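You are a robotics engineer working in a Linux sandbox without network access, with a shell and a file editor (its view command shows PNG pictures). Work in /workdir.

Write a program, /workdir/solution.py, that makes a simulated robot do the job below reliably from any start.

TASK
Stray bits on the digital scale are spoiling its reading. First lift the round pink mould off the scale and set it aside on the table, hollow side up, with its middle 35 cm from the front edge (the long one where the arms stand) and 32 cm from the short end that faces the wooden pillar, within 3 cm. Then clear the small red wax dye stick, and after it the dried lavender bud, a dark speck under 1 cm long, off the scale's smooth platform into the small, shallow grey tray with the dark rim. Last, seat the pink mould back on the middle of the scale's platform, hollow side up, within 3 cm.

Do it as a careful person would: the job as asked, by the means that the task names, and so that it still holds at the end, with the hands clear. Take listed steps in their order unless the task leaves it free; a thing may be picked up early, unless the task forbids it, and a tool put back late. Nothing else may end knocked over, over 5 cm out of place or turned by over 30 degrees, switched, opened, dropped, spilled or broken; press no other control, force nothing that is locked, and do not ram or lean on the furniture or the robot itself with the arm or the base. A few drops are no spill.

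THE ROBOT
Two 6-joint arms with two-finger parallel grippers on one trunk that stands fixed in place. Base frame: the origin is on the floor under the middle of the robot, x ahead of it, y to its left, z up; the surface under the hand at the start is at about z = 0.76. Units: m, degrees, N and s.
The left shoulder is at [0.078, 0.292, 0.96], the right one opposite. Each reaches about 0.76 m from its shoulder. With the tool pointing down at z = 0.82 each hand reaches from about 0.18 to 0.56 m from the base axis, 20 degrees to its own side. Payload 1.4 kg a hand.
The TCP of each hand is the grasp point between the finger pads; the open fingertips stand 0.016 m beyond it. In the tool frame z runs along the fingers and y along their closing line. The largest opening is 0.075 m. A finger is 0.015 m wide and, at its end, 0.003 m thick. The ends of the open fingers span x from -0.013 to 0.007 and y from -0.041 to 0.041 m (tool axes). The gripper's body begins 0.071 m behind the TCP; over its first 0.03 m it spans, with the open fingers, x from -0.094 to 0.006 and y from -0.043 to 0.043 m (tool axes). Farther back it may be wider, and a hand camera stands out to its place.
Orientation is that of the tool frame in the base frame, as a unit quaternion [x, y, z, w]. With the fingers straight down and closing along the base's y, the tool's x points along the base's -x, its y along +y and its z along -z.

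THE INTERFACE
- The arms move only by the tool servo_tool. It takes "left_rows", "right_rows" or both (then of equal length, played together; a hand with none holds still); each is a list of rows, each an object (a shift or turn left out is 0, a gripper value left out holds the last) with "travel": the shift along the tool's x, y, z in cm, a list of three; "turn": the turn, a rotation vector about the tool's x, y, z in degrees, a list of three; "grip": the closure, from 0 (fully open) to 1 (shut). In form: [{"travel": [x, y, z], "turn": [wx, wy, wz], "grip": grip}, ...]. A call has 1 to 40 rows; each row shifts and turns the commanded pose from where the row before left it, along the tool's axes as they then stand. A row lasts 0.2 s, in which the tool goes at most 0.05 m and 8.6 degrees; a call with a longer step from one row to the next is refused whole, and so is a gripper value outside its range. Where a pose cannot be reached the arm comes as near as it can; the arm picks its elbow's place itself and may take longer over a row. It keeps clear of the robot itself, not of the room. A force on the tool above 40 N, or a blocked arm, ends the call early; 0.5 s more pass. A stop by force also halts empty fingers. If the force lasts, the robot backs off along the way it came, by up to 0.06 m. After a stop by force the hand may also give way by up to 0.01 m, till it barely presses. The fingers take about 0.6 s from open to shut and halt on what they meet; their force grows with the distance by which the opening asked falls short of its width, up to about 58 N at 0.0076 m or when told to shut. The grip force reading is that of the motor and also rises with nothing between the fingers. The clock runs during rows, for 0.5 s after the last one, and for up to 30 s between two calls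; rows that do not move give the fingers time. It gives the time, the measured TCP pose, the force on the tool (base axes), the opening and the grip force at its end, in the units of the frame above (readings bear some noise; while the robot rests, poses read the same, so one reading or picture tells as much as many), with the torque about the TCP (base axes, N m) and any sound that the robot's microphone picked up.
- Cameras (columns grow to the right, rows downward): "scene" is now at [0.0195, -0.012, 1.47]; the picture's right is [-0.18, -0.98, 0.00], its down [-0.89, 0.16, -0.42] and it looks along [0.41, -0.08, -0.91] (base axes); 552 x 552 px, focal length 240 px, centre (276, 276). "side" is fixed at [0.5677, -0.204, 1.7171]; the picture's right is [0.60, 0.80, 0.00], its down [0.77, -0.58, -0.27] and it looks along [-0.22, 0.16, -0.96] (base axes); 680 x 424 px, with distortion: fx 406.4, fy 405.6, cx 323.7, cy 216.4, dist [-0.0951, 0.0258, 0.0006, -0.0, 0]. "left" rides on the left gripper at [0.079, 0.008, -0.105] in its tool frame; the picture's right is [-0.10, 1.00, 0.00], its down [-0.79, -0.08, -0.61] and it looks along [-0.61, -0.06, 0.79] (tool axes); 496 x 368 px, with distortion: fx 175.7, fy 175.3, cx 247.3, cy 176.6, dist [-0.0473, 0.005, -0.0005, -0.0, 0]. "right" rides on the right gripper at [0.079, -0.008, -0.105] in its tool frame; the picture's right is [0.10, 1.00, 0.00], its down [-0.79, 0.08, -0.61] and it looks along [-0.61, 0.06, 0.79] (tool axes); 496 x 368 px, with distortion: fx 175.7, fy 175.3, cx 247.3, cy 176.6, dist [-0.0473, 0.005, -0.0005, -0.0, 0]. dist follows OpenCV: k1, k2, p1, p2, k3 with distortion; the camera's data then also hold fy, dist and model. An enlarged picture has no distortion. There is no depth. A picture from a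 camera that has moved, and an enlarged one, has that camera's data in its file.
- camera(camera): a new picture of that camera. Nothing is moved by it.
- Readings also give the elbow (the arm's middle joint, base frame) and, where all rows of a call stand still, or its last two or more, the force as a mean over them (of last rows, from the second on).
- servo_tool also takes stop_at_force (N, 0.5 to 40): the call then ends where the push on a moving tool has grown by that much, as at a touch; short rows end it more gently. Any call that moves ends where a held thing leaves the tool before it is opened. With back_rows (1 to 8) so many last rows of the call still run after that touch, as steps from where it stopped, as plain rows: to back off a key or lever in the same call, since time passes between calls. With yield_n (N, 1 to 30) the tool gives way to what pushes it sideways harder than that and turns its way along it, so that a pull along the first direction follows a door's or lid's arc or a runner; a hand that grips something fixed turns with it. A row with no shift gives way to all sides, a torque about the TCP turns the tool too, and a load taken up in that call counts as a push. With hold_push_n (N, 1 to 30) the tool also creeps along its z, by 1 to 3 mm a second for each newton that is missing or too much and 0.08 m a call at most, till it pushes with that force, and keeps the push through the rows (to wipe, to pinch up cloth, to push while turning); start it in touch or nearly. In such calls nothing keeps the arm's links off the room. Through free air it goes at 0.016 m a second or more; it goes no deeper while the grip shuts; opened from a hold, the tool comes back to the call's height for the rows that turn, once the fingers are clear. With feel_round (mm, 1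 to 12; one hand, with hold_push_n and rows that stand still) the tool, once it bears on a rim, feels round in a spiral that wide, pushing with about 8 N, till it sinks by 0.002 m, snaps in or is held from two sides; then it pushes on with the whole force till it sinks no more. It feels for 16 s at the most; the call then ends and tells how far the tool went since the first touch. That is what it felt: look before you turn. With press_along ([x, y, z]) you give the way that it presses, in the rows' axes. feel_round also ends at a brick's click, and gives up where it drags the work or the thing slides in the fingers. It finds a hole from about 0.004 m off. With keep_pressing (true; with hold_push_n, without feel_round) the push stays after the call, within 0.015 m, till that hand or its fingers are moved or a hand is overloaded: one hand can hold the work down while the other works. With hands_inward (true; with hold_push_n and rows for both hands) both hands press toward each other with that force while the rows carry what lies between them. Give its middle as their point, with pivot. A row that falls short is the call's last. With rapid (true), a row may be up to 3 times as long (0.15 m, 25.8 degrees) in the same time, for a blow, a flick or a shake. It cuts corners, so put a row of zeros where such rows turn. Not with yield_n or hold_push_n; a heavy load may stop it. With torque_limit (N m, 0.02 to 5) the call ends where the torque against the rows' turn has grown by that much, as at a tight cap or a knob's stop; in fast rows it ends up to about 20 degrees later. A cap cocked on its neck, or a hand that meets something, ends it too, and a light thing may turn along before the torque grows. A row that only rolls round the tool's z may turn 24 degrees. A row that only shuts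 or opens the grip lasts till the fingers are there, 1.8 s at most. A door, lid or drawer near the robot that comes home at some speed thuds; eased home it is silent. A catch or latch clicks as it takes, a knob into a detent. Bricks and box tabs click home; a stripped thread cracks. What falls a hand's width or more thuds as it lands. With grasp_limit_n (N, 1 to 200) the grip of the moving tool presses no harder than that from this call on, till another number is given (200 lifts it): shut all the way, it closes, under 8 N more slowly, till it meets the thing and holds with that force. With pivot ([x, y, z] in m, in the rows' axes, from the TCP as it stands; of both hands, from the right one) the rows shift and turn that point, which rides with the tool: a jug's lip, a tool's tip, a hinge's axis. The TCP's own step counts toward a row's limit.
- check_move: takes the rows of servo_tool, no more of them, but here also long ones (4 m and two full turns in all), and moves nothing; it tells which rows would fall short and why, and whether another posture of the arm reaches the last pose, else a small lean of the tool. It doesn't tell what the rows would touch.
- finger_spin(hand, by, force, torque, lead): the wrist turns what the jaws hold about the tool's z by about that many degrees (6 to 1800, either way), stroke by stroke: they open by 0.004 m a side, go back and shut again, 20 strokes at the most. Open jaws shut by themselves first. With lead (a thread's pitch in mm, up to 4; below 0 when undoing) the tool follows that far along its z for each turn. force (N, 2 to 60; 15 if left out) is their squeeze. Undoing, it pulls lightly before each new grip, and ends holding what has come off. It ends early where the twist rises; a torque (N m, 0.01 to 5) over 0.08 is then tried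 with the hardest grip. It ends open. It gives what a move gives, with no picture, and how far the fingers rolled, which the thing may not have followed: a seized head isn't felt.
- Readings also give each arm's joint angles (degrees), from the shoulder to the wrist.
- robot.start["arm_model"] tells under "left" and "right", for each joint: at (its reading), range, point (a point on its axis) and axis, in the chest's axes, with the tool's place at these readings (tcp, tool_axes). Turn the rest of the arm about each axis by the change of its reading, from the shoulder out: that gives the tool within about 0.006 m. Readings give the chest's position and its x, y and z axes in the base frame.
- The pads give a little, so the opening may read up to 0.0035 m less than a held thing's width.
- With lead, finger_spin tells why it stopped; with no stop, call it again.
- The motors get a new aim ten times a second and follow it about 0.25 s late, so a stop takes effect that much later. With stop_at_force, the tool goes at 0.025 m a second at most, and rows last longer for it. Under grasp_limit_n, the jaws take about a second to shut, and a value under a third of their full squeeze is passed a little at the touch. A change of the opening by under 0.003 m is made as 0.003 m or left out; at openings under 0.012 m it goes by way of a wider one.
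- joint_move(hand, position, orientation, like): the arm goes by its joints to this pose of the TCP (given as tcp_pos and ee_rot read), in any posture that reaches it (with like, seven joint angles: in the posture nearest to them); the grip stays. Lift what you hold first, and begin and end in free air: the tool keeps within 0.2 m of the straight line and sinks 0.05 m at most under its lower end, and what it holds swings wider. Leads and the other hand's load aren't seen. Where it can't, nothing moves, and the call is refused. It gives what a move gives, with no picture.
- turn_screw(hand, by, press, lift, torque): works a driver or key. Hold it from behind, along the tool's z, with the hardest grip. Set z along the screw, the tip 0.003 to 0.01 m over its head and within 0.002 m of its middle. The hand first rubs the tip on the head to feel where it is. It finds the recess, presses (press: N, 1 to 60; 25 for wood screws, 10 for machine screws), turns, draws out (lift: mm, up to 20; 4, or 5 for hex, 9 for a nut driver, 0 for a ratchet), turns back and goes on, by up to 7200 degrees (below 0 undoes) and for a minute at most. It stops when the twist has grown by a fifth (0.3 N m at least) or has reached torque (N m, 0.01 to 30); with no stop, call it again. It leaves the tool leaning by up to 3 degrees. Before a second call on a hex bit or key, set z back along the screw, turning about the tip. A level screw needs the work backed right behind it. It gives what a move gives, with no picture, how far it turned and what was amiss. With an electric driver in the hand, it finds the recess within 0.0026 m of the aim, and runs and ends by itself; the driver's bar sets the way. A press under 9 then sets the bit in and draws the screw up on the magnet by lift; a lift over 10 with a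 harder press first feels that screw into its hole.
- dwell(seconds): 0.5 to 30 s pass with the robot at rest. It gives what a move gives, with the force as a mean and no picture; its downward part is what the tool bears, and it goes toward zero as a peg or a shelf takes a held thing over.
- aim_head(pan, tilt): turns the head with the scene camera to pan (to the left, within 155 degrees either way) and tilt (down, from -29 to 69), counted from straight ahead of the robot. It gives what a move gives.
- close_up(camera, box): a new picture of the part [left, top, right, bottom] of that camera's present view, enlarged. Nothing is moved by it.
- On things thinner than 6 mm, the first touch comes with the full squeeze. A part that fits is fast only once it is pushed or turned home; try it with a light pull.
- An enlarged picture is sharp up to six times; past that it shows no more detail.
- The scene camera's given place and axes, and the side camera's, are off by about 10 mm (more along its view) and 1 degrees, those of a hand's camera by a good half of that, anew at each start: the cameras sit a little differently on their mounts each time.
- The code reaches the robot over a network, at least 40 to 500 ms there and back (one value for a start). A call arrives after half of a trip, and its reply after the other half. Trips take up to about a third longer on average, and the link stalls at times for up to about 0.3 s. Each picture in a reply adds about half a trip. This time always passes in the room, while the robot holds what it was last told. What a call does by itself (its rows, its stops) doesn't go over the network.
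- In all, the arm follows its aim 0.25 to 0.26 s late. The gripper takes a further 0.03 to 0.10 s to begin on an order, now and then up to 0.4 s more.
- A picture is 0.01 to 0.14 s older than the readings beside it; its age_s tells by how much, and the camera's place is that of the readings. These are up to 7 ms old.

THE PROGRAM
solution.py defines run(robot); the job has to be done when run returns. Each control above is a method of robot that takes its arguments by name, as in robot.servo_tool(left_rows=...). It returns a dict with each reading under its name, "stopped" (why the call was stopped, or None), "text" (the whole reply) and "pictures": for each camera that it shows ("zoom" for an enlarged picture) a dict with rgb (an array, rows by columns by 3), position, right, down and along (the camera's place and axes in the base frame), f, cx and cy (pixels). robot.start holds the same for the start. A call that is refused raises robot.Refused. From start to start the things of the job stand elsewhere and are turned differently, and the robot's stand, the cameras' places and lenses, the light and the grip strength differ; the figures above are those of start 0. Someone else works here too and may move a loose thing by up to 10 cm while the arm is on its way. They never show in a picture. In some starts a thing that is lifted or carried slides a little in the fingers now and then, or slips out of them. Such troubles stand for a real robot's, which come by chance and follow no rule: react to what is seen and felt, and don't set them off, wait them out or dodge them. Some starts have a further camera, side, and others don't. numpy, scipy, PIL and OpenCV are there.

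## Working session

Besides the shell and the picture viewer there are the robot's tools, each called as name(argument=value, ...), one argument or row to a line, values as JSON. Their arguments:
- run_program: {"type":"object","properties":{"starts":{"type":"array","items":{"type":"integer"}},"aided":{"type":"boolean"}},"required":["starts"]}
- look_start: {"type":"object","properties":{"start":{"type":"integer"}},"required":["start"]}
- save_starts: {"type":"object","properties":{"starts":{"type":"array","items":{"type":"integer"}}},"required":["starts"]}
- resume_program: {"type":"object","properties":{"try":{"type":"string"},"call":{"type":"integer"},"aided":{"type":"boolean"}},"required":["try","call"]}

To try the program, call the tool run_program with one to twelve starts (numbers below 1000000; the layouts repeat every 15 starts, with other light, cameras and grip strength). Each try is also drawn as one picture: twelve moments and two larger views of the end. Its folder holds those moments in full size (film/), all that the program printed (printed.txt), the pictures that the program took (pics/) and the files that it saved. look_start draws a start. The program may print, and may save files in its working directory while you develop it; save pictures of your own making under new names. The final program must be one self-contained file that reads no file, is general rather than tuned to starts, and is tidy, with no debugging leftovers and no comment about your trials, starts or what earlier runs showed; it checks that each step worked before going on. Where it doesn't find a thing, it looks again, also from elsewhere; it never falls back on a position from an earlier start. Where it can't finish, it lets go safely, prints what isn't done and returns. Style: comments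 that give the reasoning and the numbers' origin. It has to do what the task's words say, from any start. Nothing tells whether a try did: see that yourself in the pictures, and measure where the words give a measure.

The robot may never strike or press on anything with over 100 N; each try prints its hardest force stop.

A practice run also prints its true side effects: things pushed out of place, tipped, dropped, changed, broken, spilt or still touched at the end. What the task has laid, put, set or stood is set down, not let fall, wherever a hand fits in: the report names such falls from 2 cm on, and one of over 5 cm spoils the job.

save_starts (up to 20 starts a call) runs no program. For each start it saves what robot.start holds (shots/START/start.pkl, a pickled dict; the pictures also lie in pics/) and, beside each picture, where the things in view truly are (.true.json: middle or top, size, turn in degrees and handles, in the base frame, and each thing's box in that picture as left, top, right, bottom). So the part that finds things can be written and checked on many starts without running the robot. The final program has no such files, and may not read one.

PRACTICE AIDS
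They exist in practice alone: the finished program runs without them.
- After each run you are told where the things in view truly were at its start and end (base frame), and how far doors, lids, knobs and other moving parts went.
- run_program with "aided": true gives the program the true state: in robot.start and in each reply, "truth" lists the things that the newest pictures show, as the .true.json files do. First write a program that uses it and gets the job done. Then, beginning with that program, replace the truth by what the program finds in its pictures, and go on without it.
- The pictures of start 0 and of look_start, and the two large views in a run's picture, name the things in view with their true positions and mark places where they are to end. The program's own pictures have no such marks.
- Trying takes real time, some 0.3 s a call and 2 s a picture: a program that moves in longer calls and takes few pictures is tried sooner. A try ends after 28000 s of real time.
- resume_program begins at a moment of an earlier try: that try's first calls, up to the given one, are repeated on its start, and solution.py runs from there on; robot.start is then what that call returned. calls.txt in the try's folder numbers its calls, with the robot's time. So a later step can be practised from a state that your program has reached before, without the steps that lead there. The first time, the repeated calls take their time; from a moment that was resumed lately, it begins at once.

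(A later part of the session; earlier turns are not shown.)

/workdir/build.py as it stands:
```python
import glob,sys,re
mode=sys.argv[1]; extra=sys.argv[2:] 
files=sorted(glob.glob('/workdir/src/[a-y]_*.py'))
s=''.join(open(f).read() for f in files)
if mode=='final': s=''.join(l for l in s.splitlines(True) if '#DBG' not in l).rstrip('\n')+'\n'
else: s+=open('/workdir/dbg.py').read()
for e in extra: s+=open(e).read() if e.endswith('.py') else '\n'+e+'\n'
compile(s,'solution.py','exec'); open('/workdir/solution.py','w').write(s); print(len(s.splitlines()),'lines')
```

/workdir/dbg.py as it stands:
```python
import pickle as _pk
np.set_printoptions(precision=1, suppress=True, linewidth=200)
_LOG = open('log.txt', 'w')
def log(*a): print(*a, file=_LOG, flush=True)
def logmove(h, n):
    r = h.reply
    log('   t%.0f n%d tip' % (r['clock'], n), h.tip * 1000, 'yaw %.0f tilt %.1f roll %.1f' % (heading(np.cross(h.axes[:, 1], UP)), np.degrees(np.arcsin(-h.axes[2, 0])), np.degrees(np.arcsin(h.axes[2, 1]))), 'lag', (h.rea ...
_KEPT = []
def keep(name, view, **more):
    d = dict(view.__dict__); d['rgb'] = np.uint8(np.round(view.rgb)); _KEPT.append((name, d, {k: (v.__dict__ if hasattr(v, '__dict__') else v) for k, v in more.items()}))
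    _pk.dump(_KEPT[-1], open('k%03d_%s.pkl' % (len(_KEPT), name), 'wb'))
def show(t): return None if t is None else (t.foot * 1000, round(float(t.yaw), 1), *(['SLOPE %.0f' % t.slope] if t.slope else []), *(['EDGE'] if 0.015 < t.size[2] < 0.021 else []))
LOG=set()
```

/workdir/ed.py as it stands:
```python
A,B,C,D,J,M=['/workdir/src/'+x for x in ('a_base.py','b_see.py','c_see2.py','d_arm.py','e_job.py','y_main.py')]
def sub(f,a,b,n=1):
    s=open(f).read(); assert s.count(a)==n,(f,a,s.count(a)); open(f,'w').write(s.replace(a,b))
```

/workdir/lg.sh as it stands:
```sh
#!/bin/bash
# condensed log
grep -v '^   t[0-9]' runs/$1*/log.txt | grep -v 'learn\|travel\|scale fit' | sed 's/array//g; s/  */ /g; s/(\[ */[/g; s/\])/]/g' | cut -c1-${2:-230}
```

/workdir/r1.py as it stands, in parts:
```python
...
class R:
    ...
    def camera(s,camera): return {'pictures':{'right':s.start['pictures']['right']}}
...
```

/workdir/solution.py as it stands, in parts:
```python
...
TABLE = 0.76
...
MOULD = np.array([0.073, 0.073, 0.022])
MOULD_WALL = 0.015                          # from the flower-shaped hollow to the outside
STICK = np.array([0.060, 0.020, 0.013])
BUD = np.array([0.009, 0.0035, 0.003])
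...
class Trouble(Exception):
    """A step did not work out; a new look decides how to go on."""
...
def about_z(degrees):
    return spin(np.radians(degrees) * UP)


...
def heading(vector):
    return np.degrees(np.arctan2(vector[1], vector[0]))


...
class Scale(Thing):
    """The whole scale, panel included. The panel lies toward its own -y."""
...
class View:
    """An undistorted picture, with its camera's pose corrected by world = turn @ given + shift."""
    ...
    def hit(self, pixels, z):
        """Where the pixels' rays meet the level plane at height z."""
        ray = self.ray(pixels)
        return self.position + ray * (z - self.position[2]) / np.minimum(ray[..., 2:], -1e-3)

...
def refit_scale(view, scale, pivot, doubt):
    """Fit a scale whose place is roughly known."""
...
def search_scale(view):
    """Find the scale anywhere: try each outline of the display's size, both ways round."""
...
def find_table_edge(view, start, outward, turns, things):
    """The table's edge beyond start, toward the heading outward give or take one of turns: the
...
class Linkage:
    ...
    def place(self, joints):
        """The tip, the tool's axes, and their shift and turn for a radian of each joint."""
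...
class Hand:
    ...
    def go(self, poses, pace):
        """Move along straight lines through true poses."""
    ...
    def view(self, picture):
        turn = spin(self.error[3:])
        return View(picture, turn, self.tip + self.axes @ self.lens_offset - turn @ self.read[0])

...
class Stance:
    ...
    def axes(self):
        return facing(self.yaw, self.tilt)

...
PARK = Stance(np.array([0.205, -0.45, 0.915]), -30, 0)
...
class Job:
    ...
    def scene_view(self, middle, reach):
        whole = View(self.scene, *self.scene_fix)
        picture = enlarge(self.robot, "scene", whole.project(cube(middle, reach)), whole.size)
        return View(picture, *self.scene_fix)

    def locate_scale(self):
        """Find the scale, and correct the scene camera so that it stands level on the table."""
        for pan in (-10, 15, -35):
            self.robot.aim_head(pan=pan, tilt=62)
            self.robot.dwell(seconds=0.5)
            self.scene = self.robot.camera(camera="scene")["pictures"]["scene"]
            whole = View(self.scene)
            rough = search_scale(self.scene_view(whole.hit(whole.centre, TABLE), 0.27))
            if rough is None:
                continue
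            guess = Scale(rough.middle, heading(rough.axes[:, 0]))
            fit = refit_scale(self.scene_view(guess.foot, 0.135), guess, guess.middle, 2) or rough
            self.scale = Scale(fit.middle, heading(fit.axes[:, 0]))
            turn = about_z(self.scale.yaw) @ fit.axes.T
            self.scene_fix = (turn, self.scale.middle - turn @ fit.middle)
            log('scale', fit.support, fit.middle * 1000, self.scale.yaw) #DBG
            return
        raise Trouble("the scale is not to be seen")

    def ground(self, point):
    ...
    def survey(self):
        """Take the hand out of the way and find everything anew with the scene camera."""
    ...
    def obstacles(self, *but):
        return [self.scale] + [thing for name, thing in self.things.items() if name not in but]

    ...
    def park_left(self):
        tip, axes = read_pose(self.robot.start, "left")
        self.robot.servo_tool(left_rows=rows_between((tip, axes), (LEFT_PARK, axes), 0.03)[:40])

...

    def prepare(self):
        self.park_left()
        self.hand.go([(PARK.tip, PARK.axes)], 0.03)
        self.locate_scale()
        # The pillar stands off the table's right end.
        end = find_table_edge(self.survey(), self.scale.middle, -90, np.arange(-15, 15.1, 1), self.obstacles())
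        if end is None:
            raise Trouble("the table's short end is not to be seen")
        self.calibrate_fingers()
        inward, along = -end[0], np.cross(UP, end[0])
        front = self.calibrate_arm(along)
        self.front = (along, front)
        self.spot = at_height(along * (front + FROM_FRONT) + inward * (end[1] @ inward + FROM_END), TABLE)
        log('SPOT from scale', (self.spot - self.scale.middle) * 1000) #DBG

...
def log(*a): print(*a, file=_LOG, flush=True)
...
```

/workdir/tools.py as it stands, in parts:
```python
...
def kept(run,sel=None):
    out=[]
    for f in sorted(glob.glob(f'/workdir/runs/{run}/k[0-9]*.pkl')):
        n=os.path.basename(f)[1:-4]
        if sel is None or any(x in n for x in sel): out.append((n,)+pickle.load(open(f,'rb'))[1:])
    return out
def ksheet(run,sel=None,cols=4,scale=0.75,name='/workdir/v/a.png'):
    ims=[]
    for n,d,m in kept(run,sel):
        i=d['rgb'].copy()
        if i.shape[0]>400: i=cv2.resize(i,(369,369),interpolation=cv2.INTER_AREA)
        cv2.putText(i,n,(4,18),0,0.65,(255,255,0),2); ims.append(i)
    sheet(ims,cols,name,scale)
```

run_program(
  starts=[3,6,8,9,10,11],
  aided=true,
)

```text
start 3: the program ran to its end; ended at 512 s after 319 calls; force stops 0; side effects: none; picture: runs/022_start3/film.png
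truly, at the start (base frame, m): seven-petal silicone mould middle [0.35, 0.158, 0.812], turned -90.0 degrees; white desk top top [0.34, -0.2, 0.76], turned -90.0 degrees; wax dye stick middle [0.375, 0.063, 0.807], turned -90.0 degrees; small weighing tray top [0.456, -0.185, 0.763], turned -153.0 degrees; scale platform top [0.35, 0.118, 0.801], turned -90.0 degrees; digital scale middle [0.35, 0.102, 0.78], turned 0.0 degrees; small weighing tray middle [0.456, -0.185, 0.766], turned -153.0 degrees; scale power button middle [0.406, 0.005, 0.784], slid to -0.0 (shut 0.0, open 0.002); tare button middle [0.3, 0.004, 0.783], slid to -0.0 (shut 0.0, open 0.002); steel tray middle [0.575, 0.235, 0.769], turned -90.0 degrees; blue hand fan rotor middle [0.609, -0.165, 0.803], turned to 0.0 degrees (shut 0.0, open 360.0); blue hand fan middle [0.611, -0.204, 0.792], turned -87.0 degrees; large fresh five-petal wax flower middle [0.6, 0.285, 0.778], turned -90.0 degrees; five-petal silicone mould middle [0.6, 0.285, 0.777], turned -90.0 degrees; stick box middle [0.609, -0.277, 0.775], turned -90.0 degrees; small five-petal silicone mould middle [0.609, -0.308, 0.798], turned -90.0 degrees
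truly, at the end (base frame, m): seven-petal silicone mould middle [0.349, 0.115, 0.812], turned -80.0 degrees; white desk top top [0.34, -0.2, 0.76], turned -90.0 degrees; wax dye stick middle [0.462, -0.187, 0.77], turned 23.0 degrees; small weighing tray top [0.459, -0.188, 0.763], turned -160.0 degrees; dried lavender bud middle [0.451, -0.225, 0.765], turned 19.0 degrees; scale platform top [0.351, 0.118, 0.801], turned -90.0 degrees; wax rose middle [0.5, 0.415, 0.775], turned -90.0 degrees; wax blossom middle [0.435, 0.661, 0.767], turned -95.0 degrees; wax pumpkin middle [0.432, 0.699, 0.771], turned -102.0 degrees; wax star middle [0.486, 0.656, 0.765], turned -93.0 degrees; drawer key middle [0.622, 0.465, 0.762], turned -70.0 degrees; wax bear middle [0.538, 0.662, 0.77], turned -79.0 degrees; wax medallion middle [0.487, 0.71, 0.766], turned -99.0 degrees; wax daisy middle [0.436, 0.741, 0.765], turned -84.0 degrees; large fresh five-petal wax flower middle [0.6, 0.285, 0.778], turned -90.0 degrees; five-petal silicone mould middle [0.6, 0.285, 0.777], turned -90.0 degrees
truly, parts that move: scale power button slides from 0 (shut) to 2 (open) mm: -0 at the start, -0 to -0 on the way, -0 at the end; tare button slides from 0 (shut) to 2 (open) mm: -0 at the start, -0 to -0 on the way, -0 at the end; blue hand fan rotor turns from 0 (shut) to 360 (open) degrees: 0 at the start, 0 to 0 on the way, 0 at the end; black hand fan rotor turns from 0 (shut) to 360 (open) degrees: 0 at the start, 0 to 0 on the way, 0 at the end; blue hand fan button slides from 0 (shut) to 2 (open) mm: -0 at the start, -0 to -0 on the way, -0 at the end; black hand fan button slides from 0 (shut) to 2 (open) mm: -0 at the start, -0 to -0 on the way, -0 at the end
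Looking again, as dropped on purpose.
Looking again, as dropped on purpose.
Looking again, as dropped on purpose.
Looking again, as dropped on purpose.
Looking again, as the fingers do not find the ground at the bud.
All is done.

start 6: the program ran to its end; ended at 525 s after 322 calls; force stops 0; side effects: none; picture: runs/022_start6/film.png
truly, at the start (base frame, m): seven-petal silicone mould middle [0.35, 0.158, 0.812], turned -90.0 degrees; white desk top top [0.34, -0.2, 0.76], turned -90.0 degrees; wax dye stick middle [0.375, 0.063, 0.807], turned -90.0 degrees; small weighing tray top [0.381, -0.177, 0.763], turned -140.0 degrees; scale platform top [0.35, 0.118, 0.801], turned -90.0 degrees; digital scale middle [0.35, 0.102, 0.78], turned 0.0 degrees; small weighing tray middle [0.381, -0.177, 0.766], turned -140.0 degrees; tare button middle [0.3, 0.004, 0.783], slid to -0.0 (shut 0.0, open 0.002); scale power button middle [0.406, 0.005, 0.784], slid to -0.0 (shut 0.0, open 0.002); blue hand fan rotor middle [0.609, -0.165, 0.803], turned to 0.0 degrees (shut 0.0, open 360.0); blue hand fan middle [0.611, -0.204, 0.792], turned -87.0 degrees; steel tray middle [0.575, 0.235, 0.769], turned -90.0 degrees; black hand fan rotor middle [0.662, -0.159, 0.844], turned to 0.0 degrees (shut 0.0, open 360.0); black hand fan button middle [0.652, -0.202, 0.829], slid to -0.0 (shut 0.0, open 0.002); black hand fan middle [0.651, -0.208, 0.831], turned -103.0 degrees; modelling tool middle [0.619, -0.029, 0.77], turned -84.0 degrees
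truly, at the end (base frame, m): seven-petal silicone mould middle [0.353, 0.12, 0.812], turned -92.0 degrees; white desk top top [0.34, -0.2, 0.76], turned -90.0 degrees; wax dye stick middle [0.385, -0.183, 0.77], turned 39.0 degrees; small weighing tray top [0.381, -0.178, 0.763], turned -138.0 degrees; dried lavender bud middle [0.369, -0.143, 0.765], turned -136.0 degrees; scale platform top [0.35, 0.118, 0.801], turned -90.0 degrees; wax rose middle [0.5, 0.415, 0.775], turned -90.0 degrees; wax blossom middle [0.435, 0.661, 0.767], turned -95.0 degrees; wax star middle [0.486, 0.656, 0.765], turned -93.0 degrees; wax pumpkin middle [0.432, 0.699, 0.771], turned -102.0 degrees; drawer key middle [0.622, 0.465, 0.762], turned -70.0 degrees; wax bear middle [0.538, 0.662, 0.77], turned -79.0 degrees; small weighing tray middle [0.381, -0.178, 0.766], turned -138.0 degrees; wax medallion middle [0.487, 0.71, 0.766], turned -99.0 degrees; wax daisy middle [0.436, 0.741, 0.765], turned -84.0 degrees; large fresh five-petal wax flower middle [0.6, 0.285, 0.778], turned -90.0 degrees
truly, parts that move: tare button slides from 0 (shut) to 2 (open) mm: -0 at the start, -0 to -0 on the way, -0 at the end; scale power button slides from 0 (shut) to 2 (open) mm: -0 at the start, -0 to -0 on the way, -0 at the end; blue hand fan rotor turns from 0 (shut) to 360 (open) degrees: 0 at the start, 0 to 0 on the way, 0 at the end; black hand fan rotor turns from 0 (shut) to 360 (open) degrees: 0 at the start, 0 to 0 on the way, 0 at the end; black hand fan button slides from 0 (shut) to 2 (open) mm: -0 at the start, -0 to -0 on the way, -0 at the end
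Looking again, as dropped on purpose.
Looking again, as dropped on purpose.
Looking again, as dropped on purpose.
Looking again, as the bud is not where it was.
Looking again, as dropped on purpose.
All is done.

start 8: the program ran to its end; ended at 437 s after 269 calls; force stops 0; side effects: none; picture: runs/022_start8/film.png
truly, at the start (base frame, m): seven-petal silicone mould middle [0.45, 0.058, 0.812], turned -90.0 degrees; white desk top top [0.44, -0.3, 0.76], turned -90.0 degrees; wax dye stick middle [0.475, -0.037, 0.807], turned -90.0 degrees; small weighing tray top [0.475, -0.217, 0.763], turned 143.0 degrees; scale platform top [0.45, 0.018, 0.801], turned -90.0 degrees; tare button middle [0.4, -0.096, 0.783], slid to -0.0 (shut 0.0, open 0.002); small weighing tray middle [0.475, -0.217, 0.766], turned 143.0 degrees; scale power button middle [0.506, -0.095, 0.784], slid to -0.0 (shut 0.0, open 0.002); digital scale middle [0.45, 0.002, 0.78], turned 0.0 degrees; lockable drawer middle [0.394, -0.117, 0.64], slid to 0.0 (shut 0.0, open 0.33); wax blossom middle [0.535, 0.561, 0.767], turned -95.0 degrees; wax pumpkin middle [0.532, 0.599, 0.771], turned -102.0 degrees; wax rose middle [0.6, 0.315, 0.775], turned -90.0 degrees; wax star middle [0.586, 0.556, 0.765], turned -93.0 degrees; wax daisy middle [0.536, 0.641, 0.765], turned -84.0 degrees; wax medallion middle [0.587, 0.61, 0.766], turned -99.0 degrees
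truly, at the end (base frame, m): seven-petal silicone mould middle [0.455, 0.02, 0.812], turned -95.0 degrees; white desk top top [0.44, -0.3, 0.76], turned -90.0 degrees; wax dye stick middle [0.484, -0.218, 0.77], turned -45.0 degrees; small weighing tray top [0.474, -0.216, 0.763], turned 143.0 degrees; dried lavender bud middle [0.478, -0.188, 0.765], turned -128.0 degrees; scale platform top [0.451, 0.018, 0.801], turned -90.0 degrees; wax blossom middle [0.535, 0.561, 0.767], turned -95.0 degrees; wax pumpkin middle [0.532, 0.599, 0.771], turned -102.0 degrees; wax star middle [0.586, 0.556, 0.765], turned -93.0 degrees; wax daisy middle [0.536, 0.641, 0.765], turned -84.0 degrees; wax rose middle [0.6, 0.315, 0.775], turned -90.0 degrees; wax medallion middle [0.587, 0.61, 0.766], turned -99.0 degrees; wax leaf middle [0.536, 0.688, 0.765], turned -103.0 degrees; small weighing tray middle [0.474, -0.216, 0.766], turned 143.0 degrees; small wax daisy middle [0.579, 0.649, 0.765], turned -96.0 degrees; drawer lock middle [0.246, -0.12, 0.712], turned to -0.0 degrees (shut 0.0, open 90.0)
truly, parts that move: tare button slides from 0 (shut) to 2 (open) mm: -0 at the start, -0 to -0 on the way, -0 at the end; scale power button slides from 0 (shut) to 2 (open) mm: -0 at the start, -0 to -0 on the way, -0 at the end; lockable drawer slides from 0 (shut) to 330 (open) mm: 0 at the start, 0 to 0 on the way, 0 at the end; drawer lock turns from 0 (shut) to 90 (open) degrees: -0 at the start, -0 to -0 on the way, -0 at the end; blue hand fan rotor turns from 0 (shut) to 360 (open) degrees: 0 at the start, 0 to 0 on the way, 0 at the end; black hand fan rotor turns from 0 (shut) to 360 (open) degrees: 0 at the start, 0 to 0 on the way, 0 at the end
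Looking again, as dropped on purpose.
Looking again, as dropped on purpose.
Looking again, as dropped on purpose.
Looking again, as dropped on purpose.
All is done.

start 9: the program ran to its end; ended at 468 s after 328 calls; force stops 0; side effects: none; picture: runs/022_start9/film.png
truly, at the start (base frame, m): seven-petal silicone mould middle [0.45, 0.108, 0.812], turned -90.0 degrees; white desk top top [0.44, -0.25, 0.76], turned -90.0 degrees; wax dye stick middle [0.475, 0.013, 0.807], turned -90.0 degrees; small weighing tray top [0.459, -0.277, 0.763], turned -100.0 degrees; scale platform top [0.45, 0.068, 0.801], turned -90.0 degrees; small weighing tray middle [0.459, -0.277, 0.766], turned -100.0 degrees; tare button middle [0.4, -0.046, 0.783], slid to -0.0 (shut 0.0, open 0.002); scale power button middle [0.506, -0.045, 0.784], slid to -0.0 (shut 0.0, open 0.002); digital scale middle [0.45, 0.052, 0.78], turned 0.0 degrees; lockable drawer middle [0.394, -0.067, 0.64], slid to 0.0 (shut 0.0, open 0.33); blue hand fan rotor middle [0.709, -0.215, 0.803], turned to 0.0 degrees (shut 0.0, open 360.0); blue hand fan button middle [0.711, -0.263, 0.808], slid to -0.0 (shut 0.0, open 0.002); blue hand fan middle [0.711, -0.254, 0.792], turned -87.0 degrees; wax blossom middle [0.535, 0.611, 0.767], turned -95.0 degrees; wax rose middle [0.6, 0.365, 0.775], turned -90.0 degrees; wax pumpkin middle [0.532, 0.649, 0.771], turned -102.0 degrees
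truly, at the end (base frame, m): seven-petal silicone mould middle [0.454, 0.068, 0.812], turned -123.0 degrees; white desk top top [0.44, -0.25, 0.76], turned -90.0 degrees; wax dye stick middle [0.463, -0.286, 0.77], turned -98.0 degrees; small weighing tray top [0.457, -0.292, 0.763], turned -99.0 degrees; dried lavender bud middle [0.43, -0.307, 0.765], turned 174.0 degrees; scale platform top [0.451, 0.068, 0.801], turned -90.0 degrees; small weighing tray middle [0.457, -0.292, 0.766], turned -99.0 degrees; wax rose middle [0.6, 0.365, 0.775], turned -90.0 degrees; wax pumpkin middle [0.532, 0.649, 0.771], turned -102.0 degrees; wax daisy middle [0.536, 0.691, 0.765], turned -84.0 degrees; wax bear middle [0.638, 0.612, 0.77], turned -79.0 degrees; small wax daisy middle [0.579, 0.699, 0.765], turned -96.0 degrees; wax leaf middle [0.536, 0.738, 0.765], turned -103.0 degrees; drawer lock middle [0.246, -0.07, 0.712], turned to -0.0 degrees (shut 0.0, open 90.0); wax peony middle [0.636, 0.653, 0.77], turned -110.0 degrees; digital scale middle [0.451, 0.053, 0.78], turned 0.0 degrees
truly, parts that move: tare button slides from 0 (shut) to 2 (open) mm: -0 at the start, -0 to -0 on the way, -0 at the end; scale power button slides from 0 (shut) to 2 (open) mm: -0 at the start, -0 to -0 on the way, -0 at the end; lockable drawer slides from 0 (shut) to 330 (open) mm: 0 at the start, 0 to 0 on the way, 0 at the end; blue hand fan rotor turns from 0 (shut) to 360 (open) degrees: 0 at the start, 0 to 0 on the way, 0 at the end; blue hand fan button slides from 0 (shut) to 2 (open) mm: -0 at the start, -0 to -0 on the way, -0 at the end; black hand fan rotor turns from 0 (shut) to 360 (open) degrees: 0 at the start, 0 to 0 on the way, 0 at the end; drawer lock turns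 from 0 (shut) to 90 (open) degrees: -0 at the start, -0 to -0 on the way, -0 at the end; black hand fan button slides from 0 (shut) to 2 (open) mm: -0 at the start, -0 to -0 on the way, -0 at the end
Looking again, as dropped on purpose.
Looking again, as dropped on purpose.
Looking again, as a finger has landed on something.
Looking again, as a finger has landed on something.
Looking again, as dropped on purpose.
Looking again, as dropped on purpose.
All is done.

start 10: the program ran to its end; ended at 585 s after 380 calls; force stops 0; side effects: none; picture: runs/022_start10/film.png
truly, at the start (base frame, m): seven-petal silicone mould middle [0.4, 0.108, 0.812], turned -90.0 degrees; white desk top top [0.39, -0.25, 0.76], turned -90.0 degrees; wax dye stick middle [0.425, 0.013, 0.807], turned -90.0 degrees; small weighing tray top [0.442, -0.253, 0.763], turned -63.0 degrees; scale platform top [0.4, 0.068, 0.801], turned -90.0 degrees; small weighing tray middle [0.442, -0.253, 0.766], turned -63.0 degrees; digital scale middle [0.4, 0.052, 0.78], turned 0.0 degrees; tare button middle [0.35, -0.046, 0.783], slid to -0.0 (shut 0.0, open 0.002); scale power button middle [0.456, -0.045, 0.784], slid to -0.0 (shut 0.0, open 0.002); blue hand fan button middle [0.661, -0.263, 0.808], slid to -0.0 (shut 0.0, open 0.002); blue hand fan rotor middle [0.659, -0.215, 0.803], turned to 0.0 degrees (shut 0.0, open 360.0); blue hand fan middle [0.661, -0.254, 0.792], turned -87.0 degrees; lockable drawer middle [0.344, -0.067, 0.64], slid to 0.0 (shut 0.0, open 0.33); small five-petal silicone mould middle [0.659, -0.358, 0.798], turned -90.0 degrees; stick box middle [0.659, -0.327, 0.775], turned -90.0 degrees; slotted basket middle [0.681, -0.288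, 0.795], turned -90.0 degrees
truly, at the end (base frame, m): seven-petal silicone mould middle [0.408, 0.067, 0.812], turned -92.0 degrees; white desk top top [0.39, -0.25, 0.76], turned -90.0 degrees; wax dye stick middle [0.439, -0.26, 0.77], turned -61.0 degrees; small weighing tray top [0.433, -0.258, 0.763], turned -62.0 degrees; dried lavender bud middle [0.397, -0.26, 0.765], turned -140.0 degrees; scale platform top [0.4, 0.068, 0.801], turned -90.0 degrees; wax blossom middle [0.485, 0.611, 0.767], turned -95.0 degrees; wax rose middle [0.55, 0.365, 0.775], turned -90.0 degrees; wax pumpkin middle [0.482, 0.649, 0.771], turned -102.0 degrees; small weighing tray middle [0.433, -0.258, 0.766], turned -62.0 degrees; wax star middle [0.536, 0.606, 0.765], turned -93.0 degrees; wax daisy middle [0.486, 0.691, 0.765], turned -84.0 degrees; wax medallion middle [0.537, 0.66, 0.766], turned -99.0 degrees; wax bear middle [0.588, 0.612, 0.77], turned -79.0 degrees; small wax daisy middle [0.529, 0.699, 0.765], turned -96.0 degrees; wax leaf middle [0.486, 0.738, 0.765], turned -103.0 degrees
truly, parts that move: tare button slides from 0 (shut) to 2 (open) mm: -0 at the start, -0 to -0 on the way, -0 at the end; scale power button slides from 0 (shut) to 2 (open) mm: -0 at the start, -0 to -0 on the way, -0 at the end; blue hand fan button slides from 0 (shut) to 2 (open) mm: -0 at the start, -0 to -0 on the way, -0 at the end; blue hand fan rotor turns from 0 (shut) to 360 (open) degrees: 0 at the start, 0 to 0 on the way, 0 at the end; lockable drawer slides from 0 (shut) to 330 (open) mm: 0 at the start, 0 to 0 on the way, 0 at the end
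Looking again, as dropped on purpose.
Looking again, as dropped on purpose.
Looking again, as dropped on purpose.
Looking again, as dropped on purpose.
Looking again, as the bud is not in the fingers.
Looking again, as the fingers do not find the ground at the bud.
All is done.

start 11: the program ran to its end; ended at 523 s after 292 calls; force stops 0; side effects: none; picture: runs/022_start11/film.png
truly, at the start (base frame, m): seven-petal silicone mould middle [0.4, 0.108, 0.812], turned -90.0 degrees; white desk top top [0.39, -0.25, 0.76], turned -90.0 degrees; wax dye stick middle [0.425, 0.013, 0.807], turned -90.0 degrees; small weighing tray top [0.26, -0.143, 0.763], turned 51.0 degrees; scale platform top [0.4, 0.068, 0.801], turned -90.0 degrees; digital scale middle [0.4, 0.052, 0.78], turned 0.0 degrees; small weighing tray middle [0.26, -0.143, 0.766], turned 51.0 degrees; tare button middle [0.35, -0.046, 0.783], slid to -0.0 (shut 0.0, open 0.002); scale power button middle [0.456, -0.045, 0.784], slid to -0.0 (shut 0.0, open 0.002); steel tray middle [0.625, 0.185, 0.769], turned -90.0 degrees; wax rose middle [0.55, 0.365, 0.775], turned -90.0 degrees; large fresh five-petal wax flower middle [0.65, 0.235, 0.778], turned -90.0 degrees; five-petal silicone mould middle [0.65, 0.235, 0.777], turned -90.0 degrees; lockable drawer middle [0.344, -0.067, 0.64], slid to 0.0 (shut 0.0, open 0.33); wax dye stick middle [0.693, 0.003, 0.77], turned -87.0 degrees; blue hand fan rotor middle [0.659, -0.215, 0.803], turned to 0.0 degrees (shut 0.0, open 360.0)
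truly, at the end (base frame, m): seven-petal silicone mould middle [0.526, -0.126, 0.771], turned -119.0 degrees; white desk top top [0.39, -0.25, 0.76], turned -90.0 degrees; wax dye stick middle [0.26, -0.156, 0.77], turned 55.0 degrees; small weighing tray top [0.25, -0.15, 0.763], turned 54.0 degrees; scale platform top [0.404, 0.067, 0.801], turned -90.0 degrees; wax blossom middle [0.485, 0.611, 0.767], turned -95.0 degrees; wax rose middle [0.55, 0.365, 0.775], turned -90.0 degrees; wax pumpkin middle [0.482, 0.649, 0.771], turned -102.0 degrees; wax star middle [0.536, 0.606, 0.765], turned -93.0 degrees; small weighing tray middle [0.25, -0.15, 0.766], turned 54.0 degrees; wax daisy middle [0.486, 0.691, 0.765], turned -84.0 degrees; wax medallion middle [0.537, 0.66, 0.766], turned -99.0 degrees; wax bear middle [0.588, 0.612, 0.77], turned -79.0 degrees; small wax daisy middle [0.529, 0.699, 0.765], turned -96.0 degrees; wax peony middle [0.586, 0.653, 0.77], turned -110.0 degrees; drawer key middle [0.671, 0.415, 0.762], turned -70.0 degrees
truly, parts that move: tare button slides from 0 (shut) to 2 (open) mm: -0 at the start, -0 to -0 on the way, -0 at the end; scale power button slides from 0 (shut) to 2 (open) mm: -0 at the start, -0 to -0 on the way, -0 at the end; lockable drawer slides from 0 (shut) to 330 (open) mm: 0 at the start, 0 to 0 on the way, 0 at the end; blue hand fan rotor turns from 0 (shut) to 360 (open) degrees: 0 at the start, 0 to 0 on the way, 0 at the end; black hand fan rotor turns from 0 (shut) to 360 (open) degrees: 0 at the start, 0 to 0 on the way, 0 at the end
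Looking again, as dropped on purpose.
Looking again, as dropped on purpose.
Looking again, as a finger has landed on something.
Looking again, as dropped on purpose.
Looking again, as the bud is not where it was.
Looking again, as the bud is not where it was.
Looking again, as the bud is not where it was.
Looking again, as the bud is not where it was.
Looking again, as the bud is not where it was.
Looking again, as the fingers do not find the ground at the bud.
Looking again, as the bud is not where it was.
Giving up, as eight tries were not enough. Not done: clear the bud into the tray; seat the mould on the scale; see that stick and bud have stayed in the tray.
```

```bash
cd /workdir && ./lg.sh 022_start11 170 | sed -n '/== clear the bud/,$p' | grep -v SURVEY | head -32; ./lg.sh 022_start11 250 | tail -2; python -c "
from tools import *
ks=[k[0] for k in kept('022_start11',['bud'])]; print(ks)
ksheet('022_start11',ks[3:11],4,0.75)"
```

```text
== clear the bud into the tray
 choose bud cost 3 [355.2 19.5 801. ] yaw 89 3
 inspect bud ([353.8, 26.1, 801. ], 90.4) was ([355.3, 25.3, 801. ], 89.0)
 inspect bud ([354.1, 27.2, 801. ], 86.9) was ([353.8, 26.1, 801. ], 90.4)
 inspect bud ([353.7, 26.9, 801. ], 83.7) was ([354.1, 27.2, 801. ], 86.9)
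 bud miss [-0.3 -0.6 -0.4]
 choose bud cost 120 [ 225. -119.4 763. ] yaw 54 3
 route [-44.3 -55.2] [-135.1 -78.3] [-170.4 -195.7]
DROP bud at [-91.9 -62.4 5. ] off 20
TROUBLE dropped on purpose
 choose bud cost 322 [327.1 92.9 760. ] yaw 168 3
 inspect bud None was ([321.4, 94.2, 760. ], 92.6)
TROUBLE the bud is not where it was
 choose bud cost 430 [326.9 92.5 760. ] yaw 161 3
 inspect bud None was ([321.4, 94.4, 760. ], 85.5)
TROUBLE the bud is not where it was
 choose bud cost 417 [327.2 93.1 760. ] yaw 171 3
 inspect bud None was ([321.4, 94. , 760. ], 96.4)
TROUBLE the bud is not where it was
 choose bud cost 472 [327.2 93.2 760. ] yaw 172 3
 inspect bud None was ([321.4, 94. , 760. ], 96.9)
TROUBLE the bud is not where it was
 choose bud cost 472 [325.8 90.3 760. ] yaw 138 3
 inspect bud None was ([321.4, 94.1, 760. ], 93.4)
TROUBLE the bud is not where it was
 choose bud cost 477 [321.4 88.5 760. ] yaw 90 3
 inspect bud ([316.8, 93. , 760. ], 89.9) was ([321.4, 94.3, 760. ], 90.3)
 inspect bud ([316.5, 92.8, 760. ], 92.9) was ([316.8, 93. , 760. ], 89.9)
TROUBLE the fingers do not find the ground at the bud
 choose bud cost 451 [325.2 90.4 760. ] yaw 138 3
 inspect bud None was ([320.9, 94.3, 760. ], 92.5)
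TROUBLE the bud is not where it was
SURVEY {'tray': ([242.2, -141.7, 760. ], -35.6), 'mould': ([521.4, -118.5, 760. ], 0.0), 'stick': ([256.3, -149.1, 763. ], 144.6), 'bud': ([320.8, 94. , 760. ], 94.4)} marks 0
GIVEUP eight tries were not enough
['034_bud', '035_bud', '036_bud', '040_bud', '044_bud', '048_bud', '052_bud', '056_bud', '060_bud', '061_bud', '065_bud']
```

View /workdir/v/a.png

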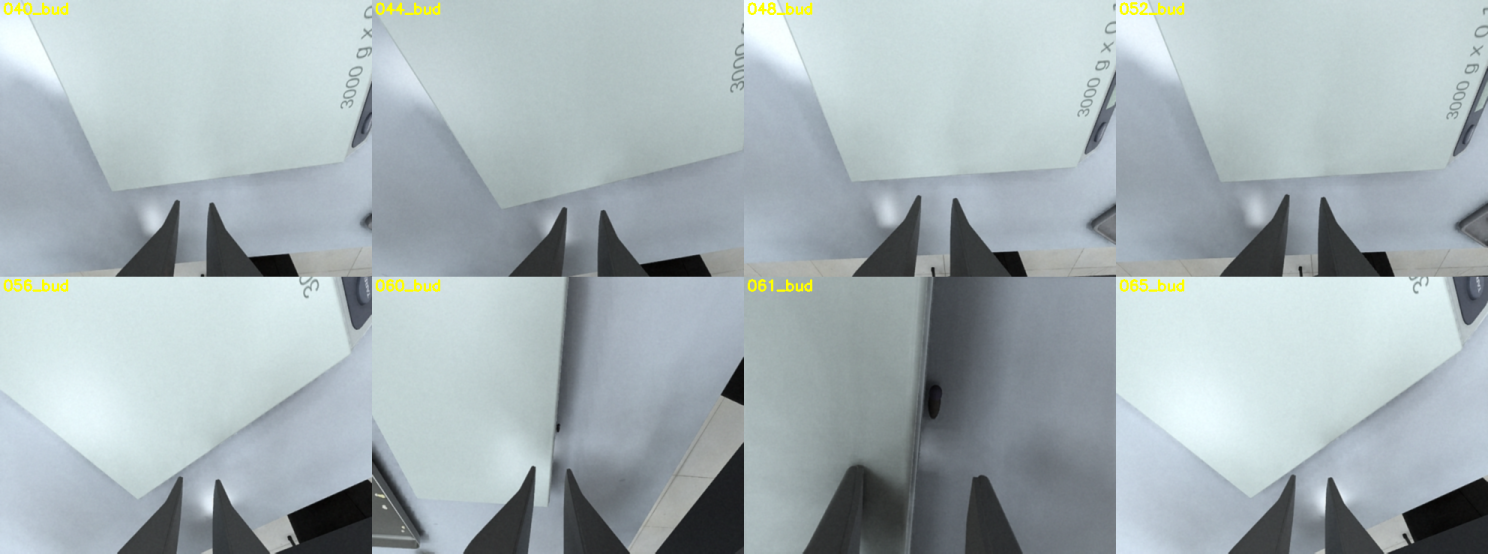

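```bash
cd /workdir && python - <<'E'
from ed import *
sub(J,'''    def locate_scale(self):
        """Find the scale, and correct the scene camera so that it stands level on the table."""
        for pan in (-10, 15, -35):
            self.robot.aim_head(pan=pan, tilt=62)
            self.robot.dwell(seconds=0.5)
            self.scene = self.robot.camera(camera="scene")["pictures"]["scene"]
            whole = View(self.scene)
            rough = search_scale(self.scene_view(whole.hit(whole.centre, TABLE), 0.27))
            if rough is None:
                continue
            guess = Scale(rough.middle, heading(rough.axes[:, 0]))
            fit = refit_scale(self.scene_view(guess.foot, 0.135), guess, guess.middle, 2) or rough
            self.scale = Scale(fit.middle, heading(fit.axes[:, 0]))
            turn = about_z(self.scale.yaw) @ fit.axes.T
            self.scene_fix = (turn, self.scale.middle - turn @ fit.middle)
            log('scale', fit.support, fit.middle * 1000, self.scale.yaw) #DBG
            return
        raise Trouble("the scale is not to be seen")
''','''    def locate_scale(self, pan):
        """Turn the head, find the scale, and correct the scene camera so that the scale stands
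        level on the table. Returns whether it is in view."""
        self.robot.aim_head(pan=pan, tilt=62)
        self.robot.dwell(seconds=0.5)
        self.scene = self.robot.camera(camera="scene")["pictures"]["scene"]
        self.scene_fix, self.marks = (), None
        whole = View(self.scene)
        rough = search_scale(self.scene_view(whole.hit(whole.centre, TABLE), 0.27))
        if rough is None:
            return False
        guess = Scale(rough.middle, heading(rough.axes[:, 0]))
        fit = refit_scale(self.scene_view(guess.foot, 0.135), guess, guess.middle, 2) or rough
        self.scale = Scale(fit.middle, heading(fit.axes[:, 0]))
        turn = about_z(self.scale.yaw) @ fit.axes.T
        self.scene_fix = (turn, self.scale.middle - turn @ fit.middle)
        log('scale', fit.support, fit.middle * 1000, self.scale.yaw) #DBG
        return True
''')
sub(J,'''    def prepare(self):
        self.park_left()
        self.hand.go([(PARK.tip, PARK.axes)], 0.03)
        self.locate_scale()
        # The pillar stands off the table's right end.
        end = find_table_edge(self.survey(), self.scale.middle, -90, np.arange(-15, 15.1, 1), self.obstacles())
        if end is None:
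            raise Trouble("the table's short end is not to be seen")
''','''    def find_short_end(self):
        """The table's end that faces the pillar, which stands to the robot's right."""
        for pan in (-10, -25, 10, -40):
            if self.locate_scale(pan):
                end = find_table_edge(self.survey(), self.scale.middle, -90, range(-15, 16), self.obstacles())
                if end is not None:
                    return end
        raise Trouble("the " + ("table's short end" if self.scale else "scale") + " is not to be seen")

    def prepare(self):
        """Clear the view, find everything, calibrate the arm and measure out the mould's place."""
        self.park_left()
        self.hand.go([(PARK.tip, PARK.axes)], 0.03)
        end = self.find_short_end()
''')
sub(A,'''MOULD_WALL = 0.015                          # from the flower-shaped hollow to the outside
''','')
E
python build.py final; awk 'length>110 {print FILENAME": "FNR": "length}' solution.py | wc -l; awk 'length>110 {print FNR": "$0}' solution.py; python -m pyflakes solution.py 2>&1 | head; python - <<'E'
import re,collections
s=open('/workdir/solution.py').read()
c=collections.Counter(re.findall(r'[A-Za-z_]\w*',s))
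print([n for n in re.findall(r'^\s*(?:def|class) (\w+)|^([A-Z_]+) =',s,re.M) if c[n[0] or n[1]]<2])
E
```

```text
1716 lines
33
104:     return np.vstack([corner * [i, j, k] for i in (-1, 1) for j in (-1, 1) for k in (-1, 1)]) + UP * size[2] / 2
156:         self.panel = Thing(self.world([0, -PLATFORM_HALF[1], 0]), yaw, self.size - [0, 2 * PLATFORM_HALF[1], 0])
492:             if (not mould.slope or 6 < mould.slope < 100) and misfit < 0.0012 and explains(view, mould, mask, scale):
493:                 doubt = doubt_of(mould, misfit, near, scale) + 0.002 * hollow_shade(view, mould) + 0.0004 * (mould.slope > 0)
516:         outward = max(scale.yaw + np.arange(0, 360, 90), key=lambda way: scale.off_platform(foot + about_z(way)[:, 0] / 20))
517:         if scale.off_platform(foot) < 0.06 and not button and min(doubt_of(*fit, fit[0].foot, scale) for fit in fits) > 0.0005:
520:             leans = 20 < stick.slope < 100 and abs(wrapped(stick.downhill - outward)) < 50 and 0 < scale.outside(stick.foot) < 0.04
539:     return view.shows(pixels) & (covered[row, column] == 0) & (scale.outside(points) > 0.003) & (scale.off_platform(behind) > 0)
575:     spots = np.vstack([way * TRAY / 2 + np.outer(np.linspace(-1, 1, count), np.cross(way, UP) * (TRAY / 2 - 0.008))
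637:         if alone and 0.005 < length < 0.017 and 0.002 < width < 0.009 and np.mean(is_red(colours[box][around])) < 0.3:
638:             found.append((darkness[box][darkest], Thing(at_height(spots.mean(axis=0), middle[2]), heading(axes[:, 1]), BUD)))
662:         floor = np.clip((beige - 0.03) / 0.06, 0, 1) * np.clip((grey / np.median(grey[lit]) - 0.45) / 0.25, 0, 1)
700:         tips.append(across * np.mean(inside[height > height.max() - millimetre] @ across) + outward * height.max())
960:             flat = (self.lens.project((points - self.tip) @ self.axes - self.lens_offset) - self.lens.centre) / self.lens.f
996:         if self.calibration.measured and (np.linalg.norm(shift) > 0.025 or np.linalg.norm(spin_of(turn)) > 0.09):
1010:     points += [[0.073 + x, -0.008 + y, -0.121 + z] for x in (-0.02, 0.02) for y in (-0.02, 0.02) for z in (-0.02, 0.02)]
1145:         return replace(thing, foot=min(possible, key=lambda place: abs(place[2] - thing.bottom)) + UP * thing.overhang)
1239:                         return self.note(name, self.grounded(view, seen) if name in ("mould", "stick") else seen)
1260:         return [point for point in grid if self.stretch(point) > 0.28 and point @ self.front[0] > self.front[1] + 0.08]
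1278:         before = dijkstra(length * (1 + 12 * risk.mean(axis=0)) + 0.03, indices=1, return_predecessors=True)[1]
1297:         tips = np.column_stack([np.interp(np.linspace(0, run[-1], count), run, values) for values in corners.T])
1298:         turns = [facing(self.swing(tip) + off, tilt) for tip, (off, tilt) in zip(tips, np.linspace(*leans, count))]
1314:         things = [thing for thing in self.obstacles(name) if thing is not self.scale or stance.tip[2] < PLATFORM]
1334:             repeats = sum(apart(other.tip, stance.tip) < 0.015 and abs(wrapped(other.yaw - yaw)) < 20 for other in self.failed)
1381:                 edge = find_table_edge(self.hand.view(picture), self.scale.middle, heading(-along), [0], self.obstacles())
1384:             raise Trouble("the hand camera does not show " + ("the table's front edge" if fits else "the scale"))
1421:         return [(abs(off) * price + abs(wrapped(yaw + off - self.swing(thing.foot))) / 15, thing.foot, yaw + off)
1546:             tilt = int(np.clip(tilt + mould.slope * np.cos(np.radians(mould.downhill - stance.yaw)), -MOST_TILT, MOST_TILT))
1586:             return [(abs(wrapped(yaw - self.swing(foot))) / 10, foot, yaw) for yaw in (tray.yaw, tray.yaw + 180)]
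1609:             return [(3000 * (room.max() - room[i]) + abs(wrapped(yaw - self.swing(spots[i]))) / 15, spots[i], yaw)
1616:             if not hand.lower(stance.tip, stance.axes, beyond=0.012, lean=0.004) or hand.tip[2] > stance.tip[2] + 0.008:
1701:              ("clear the stick into the tray", ["tray", "stick"], lambda _: job.in_tray("stick"), job.clear_stick),
1704:               lambda attempt: job.mould_at(job.scale.middle, attempt), lambda: job.move_mould(job.scale.middle)),
python3.13: No module named pyflakes
[]
```

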